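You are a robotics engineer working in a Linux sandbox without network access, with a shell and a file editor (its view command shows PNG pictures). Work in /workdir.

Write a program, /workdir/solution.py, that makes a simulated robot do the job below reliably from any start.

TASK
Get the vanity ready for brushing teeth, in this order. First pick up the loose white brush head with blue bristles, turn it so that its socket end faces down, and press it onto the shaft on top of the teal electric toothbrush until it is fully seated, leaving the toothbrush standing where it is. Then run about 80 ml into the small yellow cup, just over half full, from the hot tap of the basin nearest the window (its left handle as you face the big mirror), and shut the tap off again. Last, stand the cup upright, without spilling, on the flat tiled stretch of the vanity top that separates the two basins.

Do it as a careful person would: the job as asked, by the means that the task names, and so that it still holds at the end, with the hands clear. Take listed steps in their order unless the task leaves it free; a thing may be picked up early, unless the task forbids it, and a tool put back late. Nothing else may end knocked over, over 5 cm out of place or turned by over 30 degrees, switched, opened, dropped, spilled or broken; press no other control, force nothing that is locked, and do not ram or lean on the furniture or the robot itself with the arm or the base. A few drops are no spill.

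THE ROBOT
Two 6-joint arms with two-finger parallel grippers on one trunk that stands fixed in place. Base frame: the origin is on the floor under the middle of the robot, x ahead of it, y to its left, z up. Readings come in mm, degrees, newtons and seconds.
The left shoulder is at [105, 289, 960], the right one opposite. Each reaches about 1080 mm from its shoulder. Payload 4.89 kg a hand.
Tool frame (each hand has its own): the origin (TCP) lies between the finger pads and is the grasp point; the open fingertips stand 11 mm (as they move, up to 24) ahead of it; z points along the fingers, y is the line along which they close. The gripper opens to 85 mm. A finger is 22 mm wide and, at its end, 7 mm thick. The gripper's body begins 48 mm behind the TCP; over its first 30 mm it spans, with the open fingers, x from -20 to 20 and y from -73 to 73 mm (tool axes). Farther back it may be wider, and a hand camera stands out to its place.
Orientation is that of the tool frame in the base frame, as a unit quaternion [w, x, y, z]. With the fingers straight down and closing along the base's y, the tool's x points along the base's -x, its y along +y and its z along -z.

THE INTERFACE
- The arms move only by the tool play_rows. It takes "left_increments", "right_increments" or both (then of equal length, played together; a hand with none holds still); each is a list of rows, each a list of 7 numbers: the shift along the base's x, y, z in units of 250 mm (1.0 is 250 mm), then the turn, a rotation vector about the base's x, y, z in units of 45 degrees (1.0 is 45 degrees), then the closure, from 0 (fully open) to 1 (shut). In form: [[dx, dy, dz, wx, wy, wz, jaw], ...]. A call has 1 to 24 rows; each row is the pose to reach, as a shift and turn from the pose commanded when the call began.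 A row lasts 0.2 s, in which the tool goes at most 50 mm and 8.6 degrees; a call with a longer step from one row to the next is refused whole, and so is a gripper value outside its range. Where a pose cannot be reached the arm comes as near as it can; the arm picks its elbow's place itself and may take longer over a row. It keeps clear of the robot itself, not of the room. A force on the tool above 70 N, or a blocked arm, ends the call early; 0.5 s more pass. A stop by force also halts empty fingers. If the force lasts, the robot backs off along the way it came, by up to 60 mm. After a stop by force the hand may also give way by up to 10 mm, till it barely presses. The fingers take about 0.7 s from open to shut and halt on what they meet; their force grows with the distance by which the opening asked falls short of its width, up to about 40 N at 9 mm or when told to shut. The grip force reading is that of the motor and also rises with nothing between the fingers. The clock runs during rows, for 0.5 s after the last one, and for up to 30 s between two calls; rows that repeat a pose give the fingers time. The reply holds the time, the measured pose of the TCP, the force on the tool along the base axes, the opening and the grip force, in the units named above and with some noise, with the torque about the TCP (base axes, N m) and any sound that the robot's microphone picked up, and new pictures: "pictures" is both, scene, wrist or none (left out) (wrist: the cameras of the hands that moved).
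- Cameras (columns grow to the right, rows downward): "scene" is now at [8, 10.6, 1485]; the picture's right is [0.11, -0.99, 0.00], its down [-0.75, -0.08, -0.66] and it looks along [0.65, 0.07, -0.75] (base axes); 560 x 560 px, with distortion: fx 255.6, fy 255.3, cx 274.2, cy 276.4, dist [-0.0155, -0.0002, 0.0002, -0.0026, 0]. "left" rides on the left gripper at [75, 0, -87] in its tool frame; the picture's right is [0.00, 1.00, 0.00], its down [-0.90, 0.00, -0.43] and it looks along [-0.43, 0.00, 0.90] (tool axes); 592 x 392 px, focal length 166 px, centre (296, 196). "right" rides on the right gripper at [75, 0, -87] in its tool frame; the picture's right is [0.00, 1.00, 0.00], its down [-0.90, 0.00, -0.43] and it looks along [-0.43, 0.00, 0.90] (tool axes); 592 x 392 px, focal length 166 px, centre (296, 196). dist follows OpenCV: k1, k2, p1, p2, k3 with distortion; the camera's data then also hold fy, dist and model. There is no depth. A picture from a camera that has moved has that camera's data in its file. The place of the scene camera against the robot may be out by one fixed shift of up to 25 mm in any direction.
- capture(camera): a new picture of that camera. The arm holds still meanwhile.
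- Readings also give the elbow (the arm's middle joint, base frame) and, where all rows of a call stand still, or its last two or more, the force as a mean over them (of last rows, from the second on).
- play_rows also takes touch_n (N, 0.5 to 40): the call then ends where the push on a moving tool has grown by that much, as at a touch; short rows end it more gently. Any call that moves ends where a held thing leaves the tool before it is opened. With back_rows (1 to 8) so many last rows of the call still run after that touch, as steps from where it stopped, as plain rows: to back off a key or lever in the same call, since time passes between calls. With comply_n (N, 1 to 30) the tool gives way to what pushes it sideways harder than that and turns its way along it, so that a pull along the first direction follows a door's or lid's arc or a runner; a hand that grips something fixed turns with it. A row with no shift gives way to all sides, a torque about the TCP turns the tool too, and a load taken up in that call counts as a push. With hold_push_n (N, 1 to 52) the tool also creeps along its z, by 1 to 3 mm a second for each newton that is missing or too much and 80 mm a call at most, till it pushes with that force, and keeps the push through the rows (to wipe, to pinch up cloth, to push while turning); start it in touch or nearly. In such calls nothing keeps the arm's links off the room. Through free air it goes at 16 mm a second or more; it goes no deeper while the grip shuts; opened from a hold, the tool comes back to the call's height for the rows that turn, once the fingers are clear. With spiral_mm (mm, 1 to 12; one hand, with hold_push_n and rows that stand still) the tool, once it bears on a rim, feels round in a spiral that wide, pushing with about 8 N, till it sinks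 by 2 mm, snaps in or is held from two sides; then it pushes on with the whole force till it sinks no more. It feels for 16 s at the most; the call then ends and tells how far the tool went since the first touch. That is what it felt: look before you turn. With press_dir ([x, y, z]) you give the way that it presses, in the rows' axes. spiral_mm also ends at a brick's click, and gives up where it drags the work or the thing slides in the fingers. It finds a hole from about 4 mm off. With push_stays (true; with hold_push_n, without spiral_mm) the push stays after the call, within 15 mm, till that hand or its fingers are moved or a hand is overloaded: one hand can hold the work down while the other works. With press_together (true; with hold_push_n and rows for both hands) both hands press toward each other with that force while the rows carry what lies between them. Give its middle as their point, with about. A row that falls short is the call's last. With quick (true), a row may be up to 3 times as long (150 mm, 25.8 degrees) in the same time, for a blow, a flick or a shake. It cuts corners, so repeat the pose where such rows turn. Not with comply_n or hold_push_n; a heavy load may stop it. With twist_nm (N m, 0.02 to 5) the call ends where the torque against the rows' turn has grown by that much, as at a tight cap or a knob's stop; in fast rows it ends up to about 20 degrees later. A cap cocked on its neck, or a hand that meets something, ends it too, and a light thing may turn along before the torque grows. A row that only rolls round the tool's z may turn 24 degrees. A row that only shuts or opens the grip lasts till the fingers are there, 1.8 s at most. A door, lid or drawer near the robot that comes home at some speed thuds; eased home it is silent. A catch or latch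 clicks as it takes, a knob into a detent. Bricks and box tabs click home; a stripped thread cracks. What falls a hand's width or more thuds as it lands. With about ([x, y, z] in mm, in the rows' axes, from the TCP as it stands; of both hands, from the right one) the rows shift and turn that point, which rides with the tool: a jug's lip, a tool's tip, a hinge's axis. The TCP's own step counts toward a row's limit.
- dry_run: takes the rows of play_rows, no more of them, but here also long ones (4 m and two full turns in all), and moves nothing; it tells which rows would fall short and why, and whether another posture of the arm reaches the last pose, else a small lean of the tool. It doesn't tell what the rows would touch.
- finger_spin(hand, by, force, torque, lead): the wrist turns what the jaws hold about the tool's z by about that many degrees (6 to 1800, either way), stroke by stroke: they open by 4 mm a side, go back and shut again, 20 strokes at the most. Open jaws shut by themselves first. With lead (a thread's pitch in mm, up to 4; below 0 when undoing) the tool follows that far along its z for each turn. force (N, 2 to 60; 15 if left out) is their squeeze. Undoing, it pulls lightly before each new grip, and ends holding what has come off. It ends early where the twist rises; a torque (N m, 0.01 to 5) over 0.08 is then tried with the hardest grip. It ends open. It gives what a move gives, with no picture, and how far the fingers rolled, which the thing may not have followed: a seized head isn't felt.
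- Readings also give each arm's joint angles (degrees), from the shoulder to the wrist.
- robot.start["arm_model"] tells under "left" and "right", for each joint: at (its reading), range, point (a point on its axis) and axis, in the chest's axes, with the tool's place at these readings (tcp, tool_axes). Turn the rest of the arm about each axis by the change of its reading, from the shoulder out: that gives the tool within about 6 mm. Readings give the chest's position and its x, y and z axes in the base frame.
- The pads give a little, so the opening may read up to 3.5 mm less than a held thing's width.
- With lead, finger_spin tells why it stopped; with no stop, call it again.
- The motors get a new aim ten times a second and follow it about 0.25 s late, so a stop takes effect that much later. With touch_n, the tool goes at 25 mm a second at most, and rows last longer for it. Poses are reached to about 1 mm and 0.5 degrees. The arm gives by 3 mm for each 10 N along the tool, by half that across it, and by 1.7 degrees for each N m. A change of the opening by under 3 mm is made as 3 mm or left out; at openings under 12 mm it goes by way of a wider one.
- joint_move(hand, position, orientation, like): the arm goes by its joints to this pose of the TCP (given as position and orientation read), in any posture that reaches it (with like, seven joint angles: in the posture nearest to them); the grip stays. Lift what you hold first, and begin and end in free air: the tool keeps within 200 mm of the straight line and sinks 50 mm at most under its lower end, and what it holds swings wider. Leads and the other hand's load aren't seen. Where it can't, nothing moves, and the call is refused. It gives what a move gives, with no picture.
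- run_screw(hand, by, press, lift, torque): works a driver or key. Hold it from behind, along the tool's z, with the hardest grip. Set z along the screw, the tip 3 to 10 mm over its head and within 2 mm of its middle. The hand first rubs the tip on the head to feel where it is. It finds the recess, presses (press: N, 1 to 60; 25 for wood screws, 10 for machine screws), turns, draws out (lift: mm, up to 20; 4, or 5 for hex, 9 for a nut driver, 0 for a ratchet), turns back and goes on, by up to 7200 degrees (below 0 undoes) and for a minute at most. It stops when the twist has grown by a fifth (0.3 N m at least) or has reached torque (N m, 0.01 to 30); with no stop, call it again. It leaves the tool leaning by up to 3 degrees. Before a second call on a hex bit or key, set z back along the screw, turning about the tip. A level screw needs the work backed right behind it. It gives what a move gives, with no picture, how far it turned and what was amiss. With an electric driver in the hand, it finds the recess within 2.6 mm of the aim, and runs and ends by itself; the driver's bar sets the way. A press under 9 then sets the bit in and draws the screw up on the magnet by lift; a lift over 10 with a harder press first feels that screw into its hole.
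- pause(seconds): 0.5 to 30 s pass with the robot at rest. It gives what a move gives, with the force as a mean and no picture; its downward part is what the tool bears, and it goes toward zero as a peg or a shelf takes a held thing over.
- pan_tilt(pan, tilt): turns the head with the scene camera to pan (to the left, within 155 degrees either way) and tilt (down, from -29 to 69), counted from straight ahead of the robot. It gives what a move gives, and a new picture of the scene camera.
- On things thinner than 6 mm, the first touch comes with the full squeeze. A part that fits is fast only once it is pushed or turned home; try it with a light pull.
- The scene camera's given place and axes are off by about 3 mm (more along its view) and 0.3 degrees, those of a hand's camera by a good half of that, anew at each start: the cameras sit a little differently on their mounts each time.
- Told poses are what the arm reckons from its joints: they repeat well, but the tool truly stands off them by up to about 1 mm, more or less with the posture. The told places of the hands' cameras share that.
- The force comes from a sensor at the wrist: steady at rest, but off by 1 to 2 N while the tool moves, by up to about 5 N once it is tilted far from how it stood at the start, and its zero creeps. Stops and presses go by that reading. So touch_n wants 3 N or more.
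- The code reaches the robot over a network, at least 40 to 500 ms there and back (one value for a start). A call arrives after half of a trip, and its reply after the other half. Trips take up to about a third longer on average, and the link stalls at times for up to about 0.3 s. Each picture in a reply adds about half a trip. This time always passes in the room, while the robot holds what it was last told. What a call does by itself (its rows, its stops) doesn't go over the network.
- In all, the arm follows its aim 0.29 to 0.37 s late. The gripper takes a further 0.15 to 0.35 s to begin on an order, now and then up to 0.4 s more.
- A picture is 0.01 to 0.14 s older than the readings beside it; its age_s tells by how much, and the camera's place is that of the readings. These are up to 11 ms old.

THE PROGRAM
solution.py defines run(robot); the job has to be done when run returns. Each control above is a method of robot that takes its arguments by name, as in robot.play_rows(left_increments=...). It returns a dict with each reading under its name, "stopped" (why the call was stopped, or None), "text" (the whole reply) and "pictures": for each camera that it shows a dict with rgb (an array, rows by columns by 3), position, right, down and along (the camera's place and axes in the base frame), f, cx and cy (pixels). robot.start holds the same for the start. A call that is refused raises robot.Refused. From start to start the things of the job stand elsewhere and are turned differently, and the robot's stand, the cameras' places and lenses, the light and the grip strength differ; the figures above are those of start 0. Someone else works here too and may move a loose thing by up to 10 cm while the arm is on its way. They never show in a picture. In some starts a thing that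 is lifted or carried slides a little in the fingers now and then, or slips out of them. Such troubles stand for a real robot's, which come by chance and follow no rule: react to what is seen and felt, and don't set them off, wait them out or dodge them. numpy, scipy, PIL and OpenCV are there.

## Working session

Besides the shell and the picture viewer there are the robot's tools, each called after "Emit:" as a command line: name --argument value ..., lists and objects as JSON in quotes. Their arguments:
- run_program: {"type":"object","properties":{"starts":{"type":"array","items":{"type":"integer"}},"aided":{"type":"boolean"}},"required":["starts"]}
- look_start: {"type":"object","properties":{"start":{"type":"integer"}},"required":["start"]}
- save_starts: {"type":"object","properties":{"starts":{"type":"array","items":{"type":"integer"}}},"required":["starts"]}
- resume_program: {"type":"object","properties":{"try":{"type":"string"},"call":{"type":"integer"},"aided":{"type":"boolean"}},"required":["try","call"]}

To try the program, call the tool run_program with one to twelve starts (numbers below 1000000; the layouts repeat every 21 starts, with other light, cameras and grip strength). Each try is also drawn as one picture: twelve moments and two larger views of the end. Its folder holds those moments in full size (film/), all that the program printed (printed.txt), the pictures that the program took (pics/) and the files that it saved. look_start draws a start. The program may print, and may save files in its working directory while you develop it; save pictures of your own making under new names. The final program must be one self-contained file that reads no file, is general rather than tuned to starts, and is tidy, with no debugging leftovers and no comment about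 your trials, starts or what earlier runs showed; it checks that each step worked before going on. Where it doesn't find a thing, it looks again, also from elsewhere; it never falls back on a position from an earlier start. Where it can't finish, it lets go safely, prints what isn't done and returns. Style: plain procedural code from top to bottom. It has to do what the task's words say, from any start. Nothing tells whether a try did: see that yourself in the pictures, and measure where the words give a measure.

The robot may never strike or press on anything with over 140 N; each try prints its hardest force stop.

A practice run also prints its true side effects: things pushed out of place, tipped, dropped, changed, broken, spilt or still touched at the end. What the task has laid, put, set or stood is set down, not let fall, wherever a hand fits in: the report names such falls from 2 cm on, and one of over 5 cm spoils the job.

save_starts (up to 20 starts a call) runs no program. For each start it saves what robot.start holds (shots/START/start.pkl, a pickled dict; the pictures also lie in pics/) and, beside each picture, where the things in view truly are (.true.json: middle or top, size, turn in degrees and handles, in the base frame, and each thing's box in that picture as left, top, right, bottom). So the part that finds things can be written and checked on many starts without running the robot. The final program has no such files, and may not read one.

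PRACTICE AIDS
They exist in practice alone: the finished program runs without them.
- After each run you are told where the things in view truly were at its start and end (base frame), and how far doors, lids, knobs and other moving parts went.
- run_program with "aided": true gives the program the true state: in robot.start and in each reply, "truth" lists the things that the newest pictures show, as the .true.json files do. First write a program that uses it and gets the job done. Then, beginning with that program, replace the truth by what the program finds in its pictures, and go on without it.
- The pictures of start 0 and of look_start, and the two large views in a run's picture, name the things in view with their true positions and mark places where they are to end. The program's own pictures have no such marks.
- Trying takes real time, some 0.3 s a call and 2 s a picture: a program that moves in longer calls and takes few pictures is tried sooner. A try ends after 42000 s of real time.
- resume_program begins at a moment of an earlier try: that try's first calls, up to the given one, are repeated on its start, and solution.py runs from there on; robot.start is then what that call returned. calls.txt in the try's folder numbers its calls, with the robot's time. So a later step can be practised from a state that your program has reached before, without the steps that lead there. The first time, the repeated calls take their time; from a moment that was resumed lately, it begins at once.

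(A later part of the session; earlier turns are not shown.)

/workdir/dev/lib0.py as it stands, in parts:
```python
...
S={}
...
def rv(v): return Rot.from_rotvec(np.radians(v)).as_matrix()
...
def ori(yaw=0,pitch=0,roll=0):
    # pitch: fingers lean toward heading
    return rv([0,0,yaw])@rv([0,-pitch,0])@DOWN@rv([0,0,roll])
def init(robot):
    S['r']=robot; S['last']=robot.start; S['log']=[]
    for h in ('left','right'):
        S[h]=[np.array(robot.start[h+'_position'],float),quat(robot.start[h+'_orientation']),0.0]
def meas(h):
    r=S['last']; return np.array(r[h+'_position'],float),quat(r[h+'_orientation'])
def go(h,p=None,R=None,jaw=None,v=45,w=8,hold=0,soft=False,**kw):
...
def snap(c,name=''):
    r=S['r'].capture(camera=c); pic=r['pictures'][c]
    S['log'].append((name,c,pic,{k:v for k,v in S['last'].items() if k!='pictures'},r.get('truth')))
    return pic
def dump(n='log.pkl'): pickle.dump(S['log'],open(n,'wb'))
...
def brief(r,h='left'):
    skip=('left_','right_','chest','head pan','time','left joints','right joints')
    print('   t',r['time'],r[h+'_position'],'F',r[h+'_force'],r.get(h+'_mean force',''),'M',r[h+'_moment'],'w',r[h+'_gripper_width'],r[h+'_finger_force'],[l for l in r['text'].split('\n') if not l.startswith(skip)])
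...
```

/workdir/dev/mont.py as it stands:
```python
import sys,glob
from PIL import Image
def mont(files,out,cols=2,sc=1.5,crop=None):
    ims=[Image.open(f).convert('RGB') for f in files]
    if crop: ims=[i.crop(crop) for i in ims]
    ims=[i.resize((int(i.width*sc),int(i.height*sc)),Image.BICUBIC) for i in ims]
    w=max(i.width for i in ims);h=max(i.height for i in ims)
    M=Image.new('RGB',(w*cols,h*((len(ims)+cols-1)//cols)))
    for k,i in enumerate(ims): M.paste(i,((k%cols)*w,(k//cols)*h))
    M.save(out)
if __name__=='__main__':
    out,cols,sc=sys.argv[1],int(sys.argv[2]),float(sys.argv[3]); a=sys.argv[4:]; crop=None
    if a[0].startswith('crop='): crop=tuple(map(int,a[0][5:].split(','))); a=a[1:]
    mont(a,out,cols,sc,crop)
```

Emit:
resume_program --try "runs/008_start0" --call 10 --aided true

```text
start 0: the program ran to its end; ended at 76 s after 64 calls; force stops 0; side effects: none; picture: runs/009_start0/film.png
truly, at the start (base frame, mm): electric toothbrush middle [688.0, 89.0, 996.0], turned 119.0 degrees; rinse cup middle [775.0, 161.0, 948.0], turned 59.0 degrees; vanity top top [720.0, -60.0, 913.0], turned 0.0 degrees; grey cleaning cloth middle [529.0, 337.0, 926.0], its own corners [[425.0, 253.0, 867.0], [670.0, 289.0, 933.0], [667.0, 368.0, 895.0], [413.0, 414.0, 874.0]], 36% lying open; orange cleaning cloth middle [627.0, -101.0, 945.0], its own corners [[594.0, -234.0, 916.0], [742.0, -111.0, 916.0], [684.0, -11.0, 916.0], [494.0, -50.0, 916.0]], 57% lying open; dish soap bottle lid middle [694.0, -312.0, 1107.0], turned to -0.0 degrees (shut 0.0, open 150.0)
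truly, at the end (base frame, mm): electric toothbrush middle [688.0, 90.0, 996.0], turned 120.0 degrees; rinse cup middle [775.0, 161.0, 948.0], turned 59.0 degrees; vanity top top [720.0, -60.0, 913.0], turned 0.0 degrees; worn toothbrush head middle [687.0, 88.0, 1098.0], turned -23.0 degrees; electric toothbrush start button middle [701.0, 98.0, 1013.0], slid to -0.0 (shut 0.0, open 2.0); orange cleaning cloth middle [627.0, -101.0, 945.0], its own corners [[594.0, -234.0, 916.0], [742.0, -111.0, 916.0], [684.0, -11.0, 916.0], [494.0, -50.0, 916.0]], 57% lying open; grey cleaning cloth middle [529.0, 337.0, 926.0], its own corners [[425.0, 253.0, 867.0], [670.0, 289.0, 933.0], [667.0, 368.0, 895.0], [413.0, 414.0, 874.0]], 36% lying open; dish soap bottle lid middle [694.0, -312.0, 1107.0], turned to -0.0 degrees (shut 0.0, open 150.0); dish soap bottle middle [695.0, -312.0, 1008.0], turned -62.0 degrees; window side cold tap middle [888.0, 424.0, 959.0], turned to 0.0 degrees (shut 0.0, open 80.0)
truly, parts that move: dish soap bottle lid turns from 0 (shut) to 150 (open) degrees: -0 at the start, -0 to -0 on the way, -0 at the end; window side cold tap turns from 0 (shut) to 80 (open) degrees: 0 at the start, 0 to 0 on the way, 0 at the end; window side drain stopper slides from 0 (shut) to 8 (open) mm: 0 at the start, 0 to 0 on the way, 0 at the end; window side top vanity drawer slides from 0 (shut) to 350 (open) mm: 0 at the start, 0 to 0 on the way, 0 at the end; electric toothbrush start button slides from 0 (shut) to 2 (open) mm: -0 at the start, -0 to -0 on the way, -0 at the end
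8.0, 996.0] 0 [913.0, 1079.0]
       worn too [686.0, 87.0, 1103.0] 2 [1067.0, 1139.0]
short left [ 673.8  103.2 1093.4] [ 672.4  103.1 1102.6]
   t 60.7 [672.4, 103.1, 1102.6] F [0.2, 2.4, 21.5] [0.43, 2.36, 21.45] M [-0.45, -0.5, -0.05] w 13.2 39.6 []
       electric [688.0, 88.0, 996.0] 0 [913.0, 1079.0]
       worn too [686.0, 87.0, 1102.0] 2 [1067.0, 1138.0]
short left [ 673.8  103.2 1091.4] [ 672.7  103.1 1098.5]
   t 62.1 [672.7, 103.1, 1098.5] F [0.9, 1.1, 17.5] [0.26, 0.84, 16.98] M [-0.32, -0.31, -0.04] w 13.2 40.2 ['heard: snap']
       electric [688.0, 88.0, 996.0] 0 [913.0, 1079.0]
       worn too [687.0, 87.0, 1098.0] 1 [1063.0, 1134.0]
short left [ 673.8  103.2 1089.4] [ 672.4  103.2 1098.5]
   t 63.6 [672.4, 103.2, 1098.5] F [1.1, -0.3, 21.3] [0.9, -0.1, 21.39] M [-0.35, -0.3, -0.04] w 13.2 39.4 []
       electric [688.0, 88.0, 996.0] 0 [913.0, 1079.0]
       worn too [686.0, 87.0, 1098.0] 2 [1063.0, 1134.0]
short left [ 673.8  103.2 1087.4] [ 672.5  103.1 1098.3]
   t 65.1 [672.5, 103.1, 1098.3] F [0.8, 0.5, 25.3] [0.85, 0.6, 25.57] M [-0.42, -0.36, 0.0] w 13.2 39.6 []
       electric [688.0, 88.0, 996.0] 0 [913.0, 1079.0]
       worn too [686.0, 87.0, 1098.0] 2 [1063.0, 1134.0]
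short left [ 673.8  103.2 1085.4] [ 672.   103.3 1098.2]
   t 66.6 [672.0, 103.3, 1098.2] F [1.1, 0.3, 29.9] [1.28, 0.29, 29.85] M [-0.58, -0.52, -0.04] w 13.2 39.9 []
       electric [688.0, 88.0, 996.0] 0 [913.0, 1079.0]
       worn too [686.0, 87.0, 1098.0] 2 [1063.0, 1134.0]
short left [ 673.8  103.2 1083.4] [ 672.5  102.8 1097.7]
   t 68.0 [672.5, 102.8, 1097.7] F [2.3, 0.6, 32.8] [1.99, 0.66, 33.01] M [-0.65, -0.61, -0.06] w 13.2 40.0 []
       electric [688.0, 88.0, 996.0] 0 [913.0, 1079.0]
       worn too [686.0, 86.0, 1098.0] 1 [1063.0, 1134.0]
short left [ 673.8  103.2 1081.4] [ 673.1  103.4 1091.3]
   t 69.5 [673.1, 103.4, 1091.3] F [0.9, 0.1, 24.5] [1.18, 0.16, 26.32] M [-0.66, -0.48, 0.01] w 12.8 39.8 []
       electric [688.0, 89.0, 996.0] 0 [913.0, 1079.0]
       worn too [687.0, 86.0, 1098.0] 0 [1063.0, 1134.0]
   t 72.2 [674.4, 103.0, 1099.3] F [0.0, -0.2, -3.5] [0.18, -0.17, -3.41] M [-0.15, -0.18, 0.01] w 12.8 40.2 []
   t 74.3 [674.4, 103.0, 1099.2] F [0.4, -0.4, -2.1] [0.21, -0.2, -2.4] M [-0.17, -0.18, -0.01] w 43.2 0.1 []
       electric [688.0, 90.0, 996.0] 0 [913.0, 1079.0]
       worn too [687.0, 88.0, 1098.0] 1 [1063.0, 1134.0]
       electric [688.0, 90.0, 996.0] 0 [913.0, 1079.0]
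       worn too [687.0, 88.0, 1098.0] 1 [1063.0, 1134.0]
```

```bash
cd /workdir; grep -v "^STOP\|^short" runs/009_start0/printed.txt | cut -c1-150 | head -42
```

```text
off 1 [0.8 0.1 0.8] [0.0, 0.3, -1.1]
       electric [688.0, 89.0, 996.0] 0 [913.0, 1079.0]
       worn too [688.0, 87.0, 1114.0] 1 [1079.0, 1150.0]
off 2 [1.5 2.1 0.4] [0.2, 0.4, -1.2]
       electric [688.0, 89.0, 996.0] 0 [913.0, 1079.0]
       worn too [689.0, 89.0, 1114.0] 1 [1079.0, 1150.0]
off 3 [2.1 2.2 0.5] [-0.1, 0.3, -1.6]
       electric [688.0, 89.0, 996.0] 0 [913.0, 1079.0]
       worn too [690.0, 89.0, 1114.0] 1 [1079.0, 1150.0]
off 4 [2.8 2.3 0.6] [-0.7, 0.8, -1.5]
       electric [688.0, 89.0, 996.0] 0 [913.0, 1079.0]
       worn too [690.0, 89.0, 1114.0] 1 [1079.0, 1150.0]
off -1 [-0.5  0.  -3.4] [0.0, 0.6, -1.5]
       electric [688.0, 88.0, 996.0] 0 [913.0, 1079.0]
       worn too [687.0, 87.0, 1111.0] 1 [1075.0, 1146.0]
off -2 [-1.4 -2.2  0.6] [0.0, 0.7, -1.4]
       electric [688.0, 88.0, 996.0] 0 [913.0, 1079.0]
       worn too [686.0, 84.0, 1114.0] 1 [1079.0, 1150.0]
off -3 [-2.4 -1.7  0.4] [0.2, 0.6, -1.7]
       electric [688.0, 88.0, 996.0] 0 [913.0, 1079.0]
       worn too [685.0, 85.0, 1114.0] 1 [1079.0, 1150.0]
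   t 53.3 [673.1, 103.5, 1114.3] F [1.6, -0.3, 23.7] [1.56, -0.37, 23.53] M [-0.54, -0.51, -0.03] w 13.2 40.7 []
       electric [688.0, 89.0, 996.0] 0 [913.0, 1079.0]
       worn too [687.0, 87.0, 1114.0] 2 [1079.0, 1150.0]
   t 54.8 [674.1, 103.5, 1105.0] F [-0.3, 0.7, 7.2] [1.36, -0.13, 22.52] M [-0.35, -0.28, -0.12] w 13.2 39.7 []
       electric [688.0, 88.0, 996.0] 0 [913.0, 1079.0]
       worn too [687.0, 86.0, 1104.0] 1 [1069.0, 1140.0]
   t 56.3 [673.5, 103.0, 1104.8] F [-0.9, 1.1, 9.7] [-0.99, 1.01, 9.67] M [-0.34, -0.29, -0.11] w 13.2 39.9 []
       electric [688.0, 88.0, 996.0] 0 [913.0, 1079.0]
       worn too [687.0, 87.0, 1104.0] 1 [1069.0, 1140.0]
   t 57.7 [672.7, 103.2, 1104.1] F [-1.0, 0.9, 13.5] [-1.03, 0.78, 13.52] M [-0.37, -0.3, -0.12] w 13.2 40.2 []
       electric [688.0, 88.0, 996.0] 0 [913.0, 1079.0]
       worn too [686.0, 87.0, 1104.0] 2 [1068.0, 1139.0]
   t 59.2 [672.5, 103.2, 1103.1] F [0.3, 0.6, 18.4] [0.4, 0.49, 18.17] M [-0.47, -0.46, -0.09] w 13.2 39.4 []
       electric [688.0, 88.0, 996.0] 0 [913.0, 1079.0]
       worn too [686.0, 87.0, 1103.0] 2 [1067.0, 1139.0]
   t 60.7 [672.4, 103.1, 1102.6] F [0.2, 2.4, 21.5] [0.43, 2.36, 21.45] M [-0.45, -0.5, -0.05] w 13.2 39.6 []
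       electric [688.0, 88.0, 996.0] 0 [913.0, 1079.0]
       worn too [686.0, 87.0, 1102.0] 2 [1067.0, 1138.0]
   t 62.1 [672.7, 103.1, 1098.5] F [0.9, 1.1, 17.5] [0.26, 0.84, 16.98] M [-0.32, -0.31, -0.04] w 13.2 40.2 ['heard: snap']
       electric [688.0, 88.0, 996.0] 0 [913.0, 1079.0]
       worn too [687.0, 87.0, 1098.0] 1 [1063.0, 1134.0]
```

```bash
cd /workdir; cat > dev/e7.py <<'E'
def tt(names,cam='left'):
    T=S['r'].capture(camera=cam)['truth']
    for t in T:
        if t['name'] in names: print('      ',{k:v for k,v in t.items() if k not in('size','axis','moves','shut_open','handles','pivot')})
def run(robot):
    init(robot)
    go('right',[400,-400,1260])
    Ri=ori(-45,75); q=np.array([640,150,1200.])
    go('left',q,Ri)
    for d in [(0,0,0),(0,0,-4),(0,0,-8),(0,.5,-8),(0,1,-8),(0,1.5,-8),(0,1,-8),(0,.5,-8),(0,0,-8),(0,0,-8),(.5,0,-8),(1,0,-8),(1,0,-12),(1,0,-8),(1,0,-12),(1,0,-16)]:
        go('left',q+d); print(d,meas('left')[0]-q-d,Rot.from_matrix(meas('left')[1]@Ri.T).as_rotvec(degrees=True)*10)
    c=np.array([775,161,962.]); R=ori(-70,25)
    go('left',c-70*R[:,2]+[0,0,150],R); go('left',c-70*R[:,2]); snap('left','precup')
    go('left',c,v=20); snap('left','atcup')
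    brief(go('left',jaw=1-60/85,hold=5)); snap('left','grip'); tt(['rinse cup'])
    brief(go('left',c+[0,0,110],v=20)); tt(['rinse cup'])
    R=ori(-35,25)
    go('left',[690,560,1070],R,v=30); snap('left')
    go('left',[690,560,880],v=30); snap('left')
    go('left',[745,533,860],v=15); tt(['rinse cup'])
    brief(go('left',[745,533,825],v=3,touch_n=4)); tt(['rinse cup']); snap('left')
    brief(go('left',jaw=0,hold=4)); tt(['rinse cup'])
    p=S['left'][0]
    go('left',p-40*R[:,2],v=10); 
    go('left',[670,575,930],v=20); snap('left');  tt(['rinse cup'])
    go('left',[670,600,1100]); snap('left')
    dump()
E
cat dev/lib0.py dev/e7.py > solution.py
```

```text
(no output)
```

Emit:
run_program --starts '[0]' --aided true

```text
start 0: the program crashed; ended at 30 s after 27 calls; force stops 0; side effects: none; picture: runs/010_start0/film.png
truly, at the start (base frame, mm): electric toothbrush middle [688.0, 89.0, 996.0], turned 119.0 degrees; rinse cup middle [775.0, 161.0, 948.0], turned 59.0 degrees; vanity top top [720.0, -60.0, 913.0], turned 0.0 degrees; grey cleaning cloth middle [529.0, 337.0, 926.0], its own corners [[425.0, 253.0, 867.0], [670.0, 289.0, 933.0], [667.0, 368.0, 895.0], [413.0, 414.0, 874.0]], 36% lying open; orange cleaning cloth middle [627.0, -101.0, 945.0], its own corners [[594.0, -234.0, 916.0], [742.0, -111.0, 916.0], [684.0, -11.0, 916.0], [494.0, -50.0, 916.0]], 57% lying open; dish soap bottle lid middle [694.0, -312.0, 1107.0], turned to -0.0 degrees (shut 0.0, open 150.0)
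truly, at the end (base frame, mm): electric toothbrush middle [688.0, 89.0, 996.0], turned 119.0 degrees; rinse cup middle [728.0, 218.0, 950.0], turned 28.0 degrees; worn toothbrush head middle [615.0, 187.0, 920.0], turned 90.0 degrees; window side cold tap middle [888.0, 424.0, 959.0], turned to 0.0 degrees (shut 0.0, open 80.0); orange cleaning cloth middle [627.0, -101.0, 945.0], its own corners [[594.0, -234.0, 916.0], [742.0, -111.0, 916.0], [684.0, -11.0, 916.0], [494.0, -50.0, 916.0]], 57% lying open; grey cleaning cloth middle [529.0, 337.0, 926.0], its own corners [[425.0, 253.0, 867.0], [670.0, 289.0, 933.0], [667.0, 368.0, 895.0], [413.0, 414.0, 874.0]], 36% lying open; dish soap bottle lid middle [694.0, -312.0, 1107.0], turned to -0.0 degrees (shut 0.0, open 150.0); dish soap bottle middle [695.0, -312.0, 1008.0], turned -62.0 degrees; window side drain lift rod middle [921.0, 533.0, 973.0], slid to -0.0 (shut 0.0, open 24.0)
truly, parts that move: dish soap bottle lid turns from 0 (shut) to 150 (open) degrees: -0 at the start, -0 to -0 on the way, -0 at the end; window side cold tap turns from 0 (shut) to 80 (open) degrees: 0 at the start, 0 to 0 on the way, 0 at the end; window side drain stopper slides from 0 (shut) to 8 (open) mm: 0 at the start, 0 to 0 on the way, 0 at the end; window side top vanity drawer slides from 0 (shut) to 350 (open) mm: 0 at the start, 0 to 0 on the way, 0 at the end; electric toothbrush start button slides from 0 (shut) to 2 (open) mm: -0 at the start, -0 to -0 on the way, -0 at the end; window side drain lift rod slides from 0 (shut) to 24 (open) mm: -0 at the start, -0 to -0 on the way, -0 at the end
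(0, 0, 0) [0.2 0.7 0.2] [-1.6  0.3 -2.1]
(0, 0, -4) [ 0.1  0.7 -0.1] [-1.6  0.3 -2.1]
(0, 0, -8) [ 0.1  0.6 -0.1] [-1.1 -0.9 -1.2]
(0, 0.5, -8) [ 0.2  0.1 -0.1] [-1.6  0.3 -2.1]
(0, 1, -8) [ 0.1 -0.4 -0.1] [-1.6  0.3 -2.1]
(0, 1.5, -8) [0.1 0.1 0. ] [-1.6  0.3 -2.1]
(0, 1, -8) [0.1 0.6 0. ] [-1.6  0.3 -2.1]
(0, 0.5, -8) [0.2 0.2 0. ] [-1.6  0.3 -2.1]
(0, 0, -8) [ 0.2  0.7 -0.1] [-1.6  0.3 -2.1]
(0, 0, -8) [ 0.2  0.7 -0.1] [-1.6  0.3 -2.1]
(0.5, 0, -8) [-0.3  0.7 -0.1] [-1.6  0.3 -2.1]
(1, 0, -8) [ 0.4 -0.5  0.1] [-1.6  0.3 -2.1]
(1, 0, -12) [ 0.  -0.2 -0.5] [-1.1 -0.9 -1.2]
(1, 0, -8) [ 0.1 -0.1 -0.3] [-1.9 -0.5 -1.8]
(1, 0, -12) [-0.1 -0.1  0.1] [-1.9 -0.5 -1.8]
(1, 0, -16) [ 0.  -0.2  0.1] [-1.1 -0.9 -1.2]
   t 28.0 [774.9, 161.0, 962.2] F [0.3, 0.3, -1.4] [0.34, 0.19, -1.19] M [-0.11, 0.01, -0.02] w 64.8 19.5 []
       {'name': 'rinse cup', 'centre': [774.0, 161.0, 949.0], 'yaw': 58.0, 'tilt': 1, 'foot_top_z': [913.0, 985.0]}
STOP left stopped in row 6 (left hand): the held thing left the tool; the commanded pose is now the measured one
Traceback (most recent call last):
  File "solution.py", line 62, in run
    brief(go('left',c+[0,0,110],v=20)); tt(['rinse cup'])
          ~~^^^^^^^^^^^^^^^^^^^^^^^^^
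  File "solution.py", line 28, in go
    if 'as much as was asked' not in r['stopped'] and not soft: dump(); raise SystemError('stop')
                                                                        ^^^^^^^^^^^^^^^^^^^^^^^^^
SystemError: stop
```

```bash
cd /workdir; p=runs/010_start0/pics; python3 dev/mont.py pics/a.png 3 1.1 $(ls $p/*.png | grep -v 000_) ; ls runs/010_start0/film; tail -12 runs/010_start0/calls.txt
```

```text
00_0s.png
01_6s.png
02_6s.png
03_11s.png
04_11s.png
05_16s.png
06_16s.png
07_22s.png
08_22s.png
09_28s.png
10_28s.png
11_30s.png
16 18.3 s play_rows
17 19.2 s play_rows
18 20.1 s play_rows
19 22.2 s play_rows
20 23.7 s play_rows
21 23.8 s capture
22 25.3 s play_rows
23 25.5 s capture
24 28.0 s play_rows
25 28.1 s capture
26 28.3 s capture
27 30.4 s play_rows
```

View /workdir/pics/a.png

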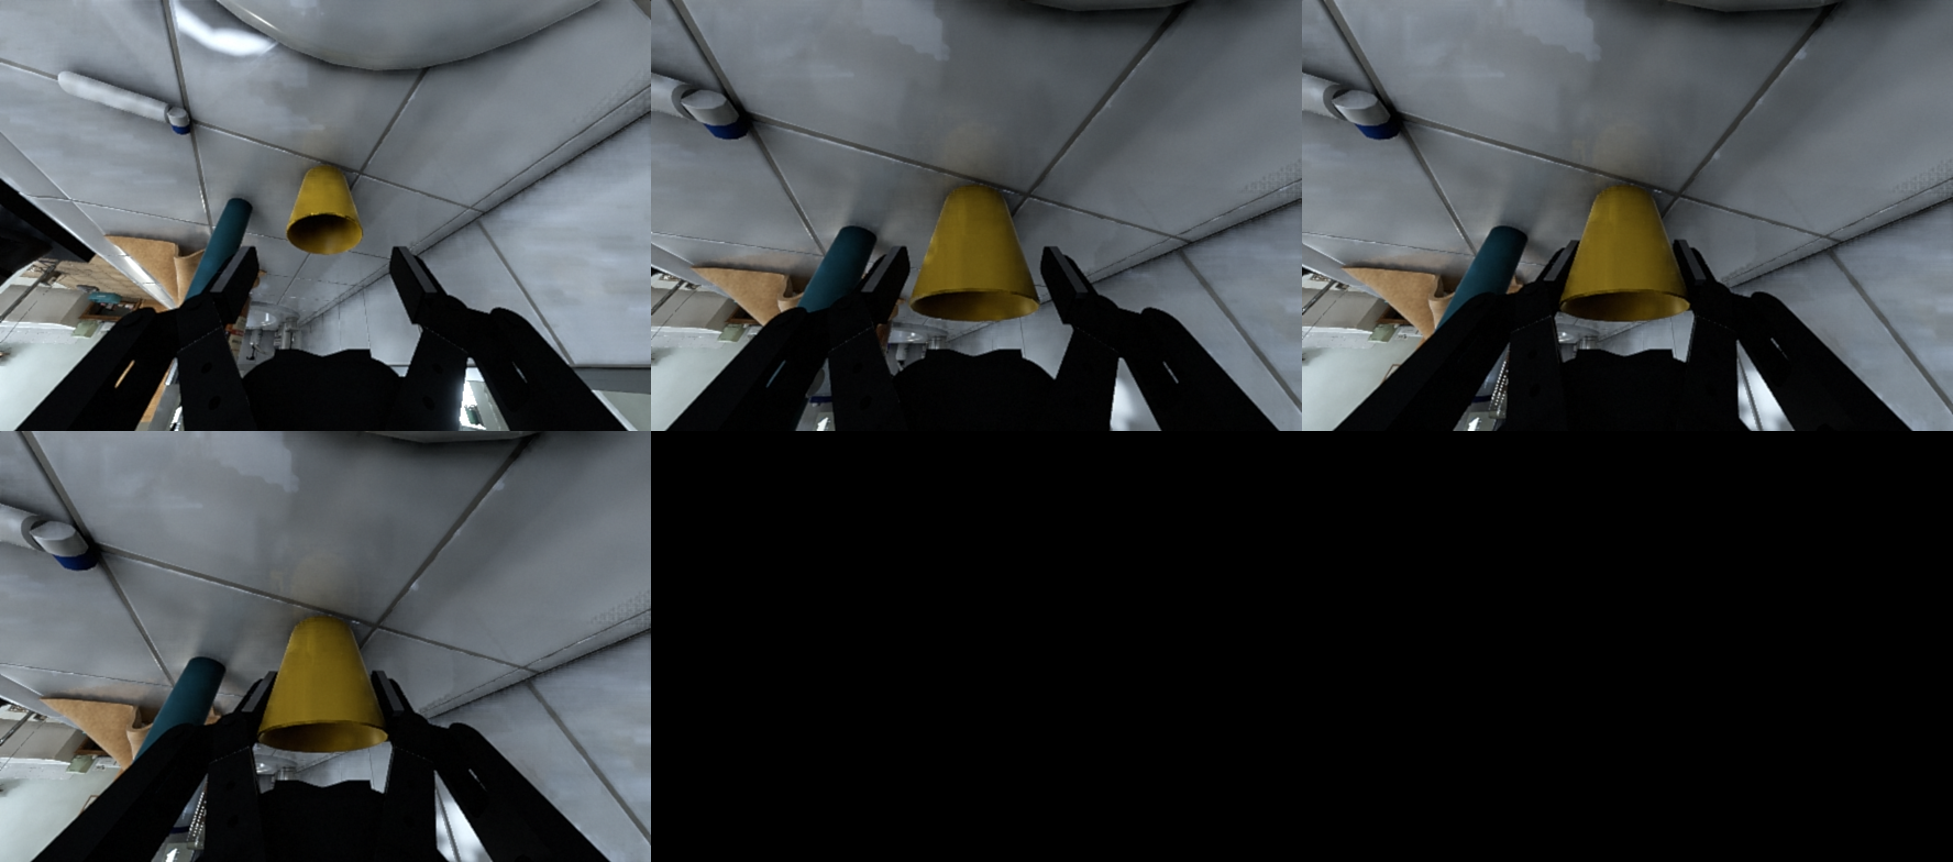

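View /workdir/runs/010_start0/film.png

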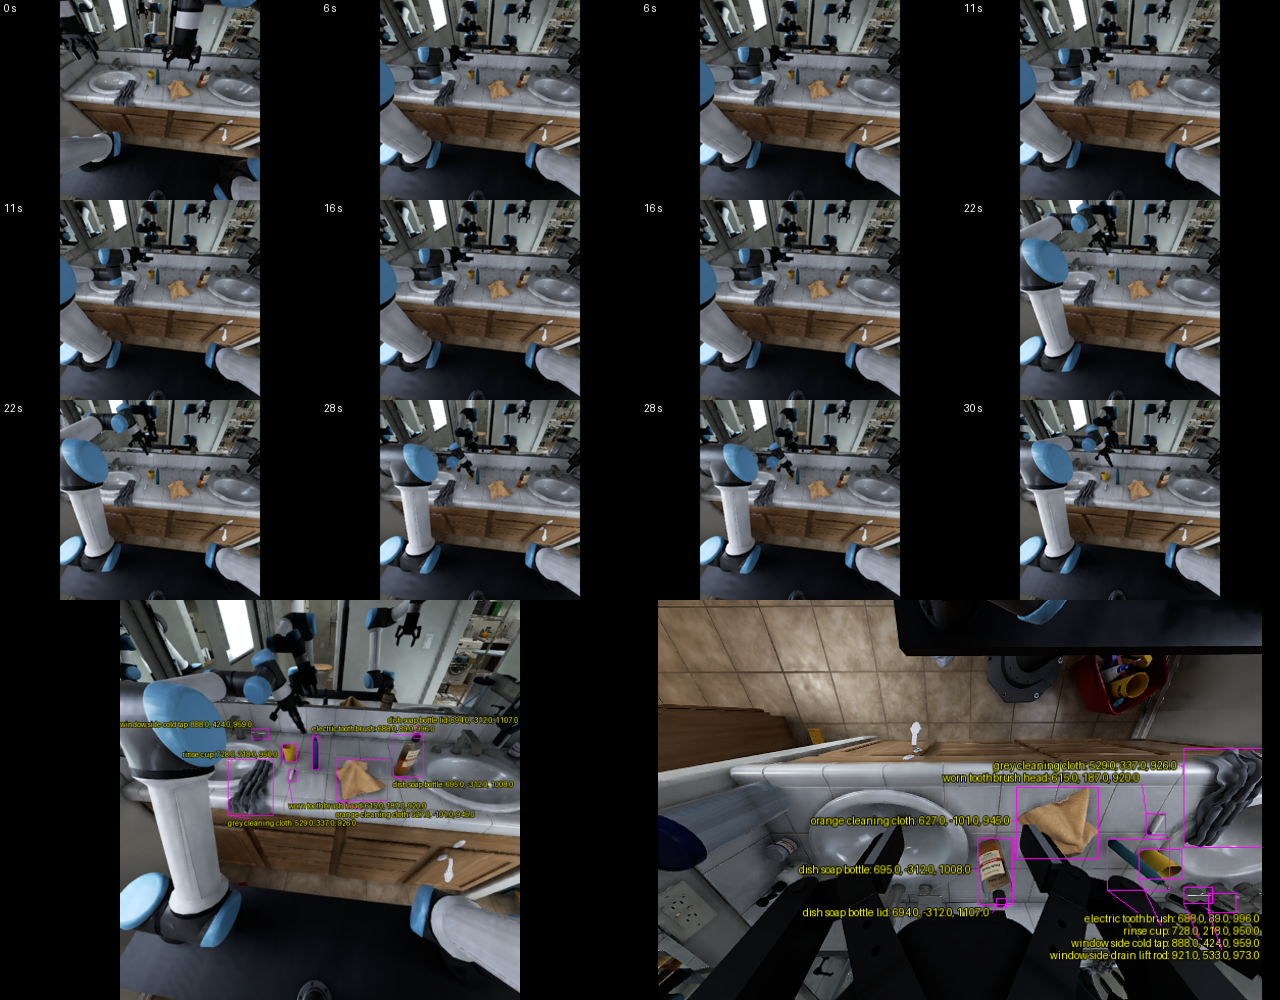

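```bash
cd /workdir; python3 - <<'E'
s=open('dev/e7.py').read()
i=s.index("    Ri=ori(-45,75)"); j=s.index("    c=np.array([775")
s=s[:i]+s[j:]
s=s.replace("c=np.array([775,161,962.]); R=ori(-70,25)","R=ori(-70,25); c=np.array([775,161,982.])+6*R[:,2]")
s=s.replace("[745,533,860]","[747,531,875]").replace("[745,533,825]","[747,531,840]").replace("[690,560,880]","[690,560,895]")
open('dev/e7.py','w').write(s)
E
cat dev/lib0.py dev/e7.py > solution.py
```

```text
(no output)
```

Emit:
run_program --starts '[0]' --aided true

```text
start 0: the program ran to its end; ended at 32 s after 28 calls; force stops 0; side effects: none; picture: runs/011_start0/film.png
truly, at the start (base frame, mm): electric toothbrush middle [688.0, 89.0, 996.0], turned 119.0 degrees; rinse cup middle [775.0, 161.0, 948.0], turned 59.0 degrees; vanity top top [720.0, -60.0, 913.0], turned 0.0 degrees; grey cleaning cloth middle [529.0, 337.0, 926.0], its own corners [[425.0, 253.0, 867.0], [670.0, 289.0, 933.0], [667.0, 368.0, 895.0], [413.0, 414.0, 874.0]], 36% lying open; orange cleaning cloth middle [627.0, -101.0, 945.0], its own corners [[594.0, -234.0, 916.0], [742.0, -111.0, 916.0], [684.0, -11.0, 916.0], [494.0, -50.0, 916.0]], 57% lying open; dish soap bottle lid middle [694.0, -312.0, 1107.0], turned to -0.0 degrees (shut 0.0, open 150.0)
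truly, at the end (base frame, mm): electric toothbrush middle [688.0, 89.0, 996.0], turned 119.0 degrees; rinse cup middle [731.0, 533.0, 825.0], turned 97.0 degrees; window side hot tap middle [888.0, 642.0, 959.0], turned to 0.0 degrees (shut 0.0, open 80.0); window side drain lift rod middle [921.0, 533.0, 973.0], slid to -0.0 (shut 0.0, open 24.0); window side drain stopper middle [685.0, 515.0, 801.0], slid to 0.0 (shut 0.0, open 8.0); window side cold tap middle [888.0, 424.0, 959.0], turned to 0.0 degrees (shut 0.0, open 80.0); dish soap bottle lid middle [694.0, -312.0, 1107.0], turned to -0.0 degrees (shut 0.0, open 150.0); grey cleaning cloth middle [529.0, 337.0, 926.0], its own corners [[425.0, 253.0, 867.0], [670.0, 289.0, 933.0], [667.0, 368.0, 895.0], [413.0, 414.0, 874.0]], 36% lying open; dish soap bottle middle [695.0, -312.0, 1008.0], turned -62.0 degrees
truly, parts that move: dish soap bottle lid turns from 0 (shut) to 150 (open) degrees: -0 at the start, -0 to -0 on the way, -0 at the end; window side cold tap turns from 0 (shut) to 80 (open) degrees: 0 at the start, 0 to 0 on the way, 0 at the end; window side drain stopper slides from 0 (shut) to 8 (open) mm: 0 at the start, 0 to 0 on the way, 0 at the end; window side top vanity drawer slides from 0 (shut) to 350 (open) mm: 0 at the start, 0 to 0 on the way, 0 at the end; electric toothbrush start button slides from 0 (shut) to 2 (open) mm: -0 at the start, -0 to -0 on the way, -0 at the end; window side hot tap turns from 0 (shut) to 80 (open) degrees: 0 at the start, 0 to 0 on the way, 0 at the end; window side drain lift rod slides from 0 (shut) to 24 (open) mm: -0 at the start, -0 to -0 on the way, -0 at the end
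   t 11.0 [775.7, 158.2, 976.5] F [0.2, 0.1, -0.7] [0.27, -0.1, -0.48] M [-0.06, 0.04, -0.01] w 65.2 19.0 []
       {'name': 'rinse cup', 'centre': [775.0, 161.0, 948.0], 'yaw': 59.0, 'tilt': 0, 'foot_top_z': [913.0, 983.0]}
   t 13.2 [775.8, 158.4, 1086.3] F [0.8, -0.3, -1.6]  M [-0.04, 0.08, -0.06] w 65.2 19.2 []
       {'name': 'rinse cup', 'centre': [775.0, 161.0, 1058.0], 'yaw': 59.0, 'tilt': 0, 'foot_top_z': [1023.0, 1093.0]}
       {'name': 'rinse cup', 'centre': [745.0, 534.0, 846.0], 'yaw': 94.0, 'tilt': 0, 'foot_top_z': [811.0, 882.0]}
STOP left stopped in row 6 (left hand): the force on the tool changed by as much as was asked; the commanded pose now lies on the row's line, as far along as the tool got
   t 23.6 [746.7, 532.1, 864.6] F [-0.5, 0.1, -0.3]  M [-0.04, -0.05, 0.0] w 64.8 19.8 ["stopped in row 6 (left hand): the force on the tool changed by as much as was asked; the commanded pose now lies on the row's line, as far along as the tool got"]
       {'name': 'rinse cup', 'centre': [745.0, 534.0, 836.0], 'yaw': 94.0, 'tilt': 0, 'foot_top_z': [801.0, 872.0]}
   t 27.0 [746.8, 531.1, 864.7] F [-0.1, 0.5, -0.5] [-0.35, 0.08, -0.54] M [-0.09, -0.03, -0.02] w 85.2 0.0 []
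       {'name': 'rinse cup', 'centre': [731.0, 533.0, 825.0], 'yaw': 97.0, 'tilt': 12, 'foot_top_z': [783.0, 868.0]}
       {'name': 'rinse cup', 'centre': [731.0, 533.0, 825.0], 'yaw': 97.0, 'tilt': 12, 'foot_top_z': [783.0, 868.0]}
```

```bash
cd /workdir; p=runs/011_start0/pics; python3 dev/mont.py pics/a.png 3 1.1 $(ls $p/*.png | grep -v 000_ | tail -9) ; cat runs/011_start0/calls.txt | tr '\n' ';'
```

```text
1 2.5 s play_rows;2 5.2 s play_rows;3 6.7 s play_rows;4 6.8 s capture;5 8.3 s play_rows;6 8.4 s capture;7 11.0 s play_rows;8 11.1 s capture;9 11.3 s capture;10 13.2 s play_rows;11 13.3 s capture;12 16.9 s play_rows;13 17.0 s capture;14 18.9 s play_rows;15 19.1 s capture;16 21.7 s play_rows;17 21.8 s capture;18 23.6 s play_rows;19 23.7 s capture;20 23.9 s capture;21 27.0 s play_rows;22 27.2 s capture;23 28.7 s play_rows;24 30.2 s play_rows;25 30.3 s capture;26 30.5 s capture;27 32.1 s play_rows;28 32.2 s capture;
```

View /workdir/pics/a.png

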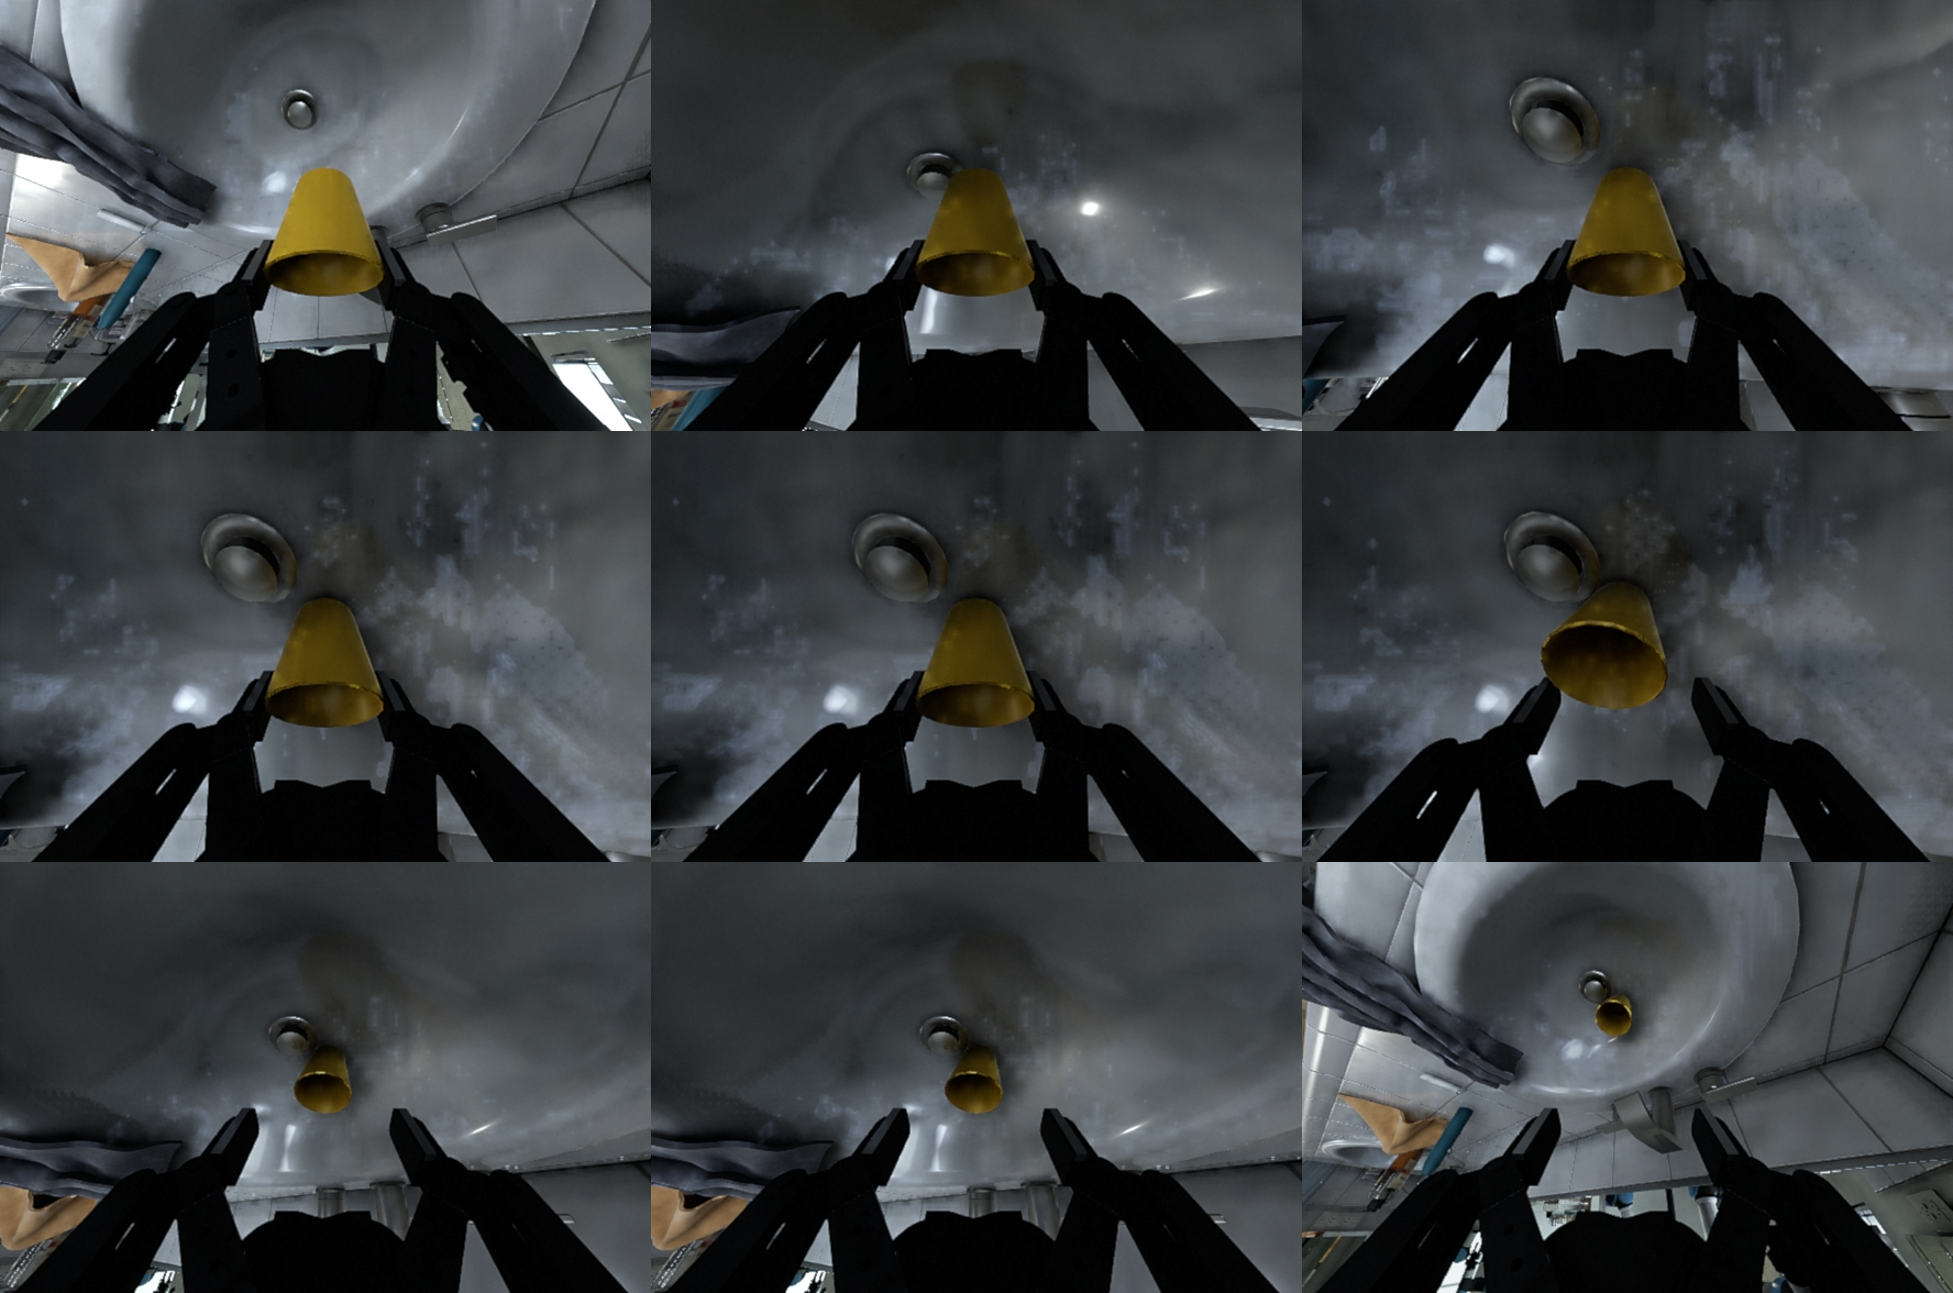

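```bash
cd /workdir; cat > dev/e8.py <<'E'
def tt(names,cam='left'):
    T=S['r'].capture(camera=cam)['truth']
    for t in T:
        if t['name'] in names: print('      ',{k:v for k,v in t.items() if k not in('size','axis','moves','shut_open','handles','pivot')})
def weigh(n=3,s=3):
    print('   w',[(r['time'],r['left_mean force'][2]) for r in [S['r'].pause(seconds=s) for i in range(n)]])
def lever(a0,a1):
    R=ori(0,20,90); p=np.array([886,678,975.]); c=np.array([888,633,975.])
    P=lambda a:c+rv([0,0,a])@(p-c)
    go('left',P(a0)+[-40,0,120],rv([0,0,a0])@R,jaw=0.3); go('left',P(a0)+[-15,0,45]); go('left',P(a0),v=15)
    go('left',jaw=0.6,hold=3); brief(go('left',P(a1),rv([0,0,a1])@R,w=3)); go('left',jaw=0.3,hold=3); tt(['window side hot tap'])
    go('left',P(a1)+[-15,0,45]); go('left',P(a1)+[-60,0,150])
def run(robot):
    init(robot)
    go('right',[400,-400,1260])
    go('left',[680,600,1150],ori(0,20,90))
    lever(0,14)
    R=ori(-70,20); c=np.array([775,161,982.])+6*R[:,2]
    go('left',c-70*R[:,2]+[0,0,150],R,jaw=0); go('left',c-70*R[:,2])
    go('left',c,v=20)
    brief(go('left',jaw=1-60/85,hold=5))
    brief(go('left',c+[0,0,110],v=20))
    R=ori(-35,20)
    out=np.array([695,531,895.]); ins=np.array([747,531,895.])
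    go('left',[670,540,1070],R,v=30)
    go('left',[670,540,895],v=30); go('left',out); snap('left')
    weigh(6)
    for i in range(6):
        go('left',ins,v=15); brief(robot.pause(seconds=1.5)); snap('left'); go('left',out,v=15); weigh(); snap('left'); tt(['rinse cup'])
    go('left',[670,540,895]); go('left',[670,540,1070],v=25)
    R=ori(-20,20)
    go('left',[800,300,1070],R,v=25); go('left',[890,290,1000],v=20); brief(go('left',[890,290,965],v=3,touch_n=4))
    go('left',jaw=0,hold=3); go('left',S['left'][0]-60*R[:,2]); snap('left'); 
    go('left',[880,290,1060],ori(-20,0)); snap('left'); tt(['rinse cup'])
    go('left',[780,300,1150]); 
    go('left',[780,600,1150],ori(0,20,90))
    lever(13,-2)
    dump()
E
cat dev/lib0.py dev/e8.py > solution.py
```

```text
(no output)
```

Emit:
run_program --starts '[0]' --aided true

```text
start 0: the program crashed; ended at 30 s after 17 calls; force stops 0; side effects: none; picture: runs/012_start0/film.png
truly, at the start (base frame, mm): electric toothbrush middle [688.0, 89.0, 996.0], turned 119.0 degrees; rinse cup middle [775.0, 161.0, 948.0], turned 59.0 degrees; vanity top top [720.0, -60.0, 913.0], turned 0.0 degrees; grey cleaning cloth middle [529.0, 337.0, 926.0], its own corners [[425.0, 253.0, 867.0], [670.0, 289.0, 933.0], [667.0, 368.0, 895.0], [413.0, 414.0, 874.0]], 36% lying open; orange cleaning cloth middle [627.0, -101.0, 945.0], its own corners [[594.0, -234.0, 916.0], [742.0, -111.0, 916.0], [684.0, -11.0, 916.0], [494.0, -50.0, 916.0]], 57% lying open; dish soap bottle lid middle [694.0, -312.0, 1107.0], turned to -0.0 degrees (shut 0.0, open 150.0)
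truly, at the end (base frame, mm): electric toothbrush middle [688.0, 89.0, 996.0], turned 119.0 degrees; rinse cup middle [816.0, 200.0, 954.0], turned 42.0 degrees; worn toothbrush head middle [615.0, 187.0, 920.0], turned 90.0 degrees; window side cold tap middle [888.0, 424.0, 959.0], turned to 0.0 degrees (shut 0.0, open 80.0); grey cleaning cloth middle [529.0, 337.0, 926.0], its own corners [[425.0, 253.0, 867.0], [670.0, 289.0, 933.0], [667.0, 368.0, 895.0], [413.0, 414.0, 874.0]], 36% lying open; dish soap bottle lid middle [694.0, -312.0, 1107.0], turned to -0.0 degrees (shut 0.0, open 150.0); window side drain lift rod middle [921.0, 533.0, 973.0], slid to -0.0 (shut 0.0, open 24.0); window side drain stopper middle [685.0, 515.0, 801.0], slid to 0.0 (shut 0.0, open 8.0); orange cleaning cloth middle [627.0, -101.0, 945.0], its own corners [[594.0, -234.0, 916.0], [742.0, -111.0, 916.0], [684.0, -11.0, 916.0], [494.0, -50.0, 916.0]], 57% lying open; dish soap bottle middle [695.0, -312.0, 1008.0], turned -62.0 degrees; window side hot tap middle [886.0, 641.0, 959.0], turned to 13.1 degrees (shut 0.0, open 80.0)
truly, parts that move: dish soap bottle lid turns from 0 (shut) to 150 (open) degrees: -0 at the start, -0 to -0 on the way, -0 at the end; window side hot tap turns from 0 (shut) to 80 (open) degrees: 0 at the start, 0 to 13.1 on the way, 13.1 at the end; window side cold tap turns from 0 (shut) to 80 (open) degrees: 0 at the start, 0 to 0 on the way, 0 at the end; window side drain stopper slides from 0 (shut) to 8 (open) mm: 0 at the start, 0 to 0 on the way, 0 at the end; window side drain lift rod slides from 0 (shut) to 24 (open) mm: -0 at the start, -0 to -0 on the way, -0 at the end; window side top vanity drawer slides from 0 (shut) to 350 (open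) mm: 0 at the start, 0 to 0 on the way, 0 at the end
   t 13.9 [875.7, 676.7, 974.8] F [0.3, 0.5, 0.2]  M [-0.08, 0.05, -0.37] w 39.6 19.9 []
       {'name': 'window side hot tap', 'centre': [886.0, 641.0, 959.0], 'now': 13.1}
   t 27.0 [775.4, 159.1, 976.1] F [0.1, 0.2, -1.0] [0.25, 0.28, -0.76] M [-0.07, 0.01, -0.02] w 64.8 18.8 []
   t 28.9 [775.7, 158.9, 1086.1] F [0.6, 0.0, -1.0]  M [-0.04, 0.07, -0.04] w 64.8 18.8 []
STOP left stopped in row 4 (left hand): the held thing left the tool; the commanded pose is now the measured one
Traceback (most recent call last):
  File "solution.py", line 71, in run
    go('left',[670,540,1070],R,v=30)
    ~~^^^^^^^^^^^^^^^^^^^^^^^^^^^^^^
  File "solution.py", line 28, in go
    if 'as much as was asked' not in r['stopped'] and not soft: dump(); raise SystemError('stop')
                                                                        ^^^^^^^^^^^^^^^^^^^^^^^^^
SystemError: stop
```

```bash
cd /workdir; sed -i 's#jaw=1-60/85#jaw=1-50/85#' dev/e8.py; cat dev/lib0.py dev/e8.py > solution.py
```

```text
(no output)
```

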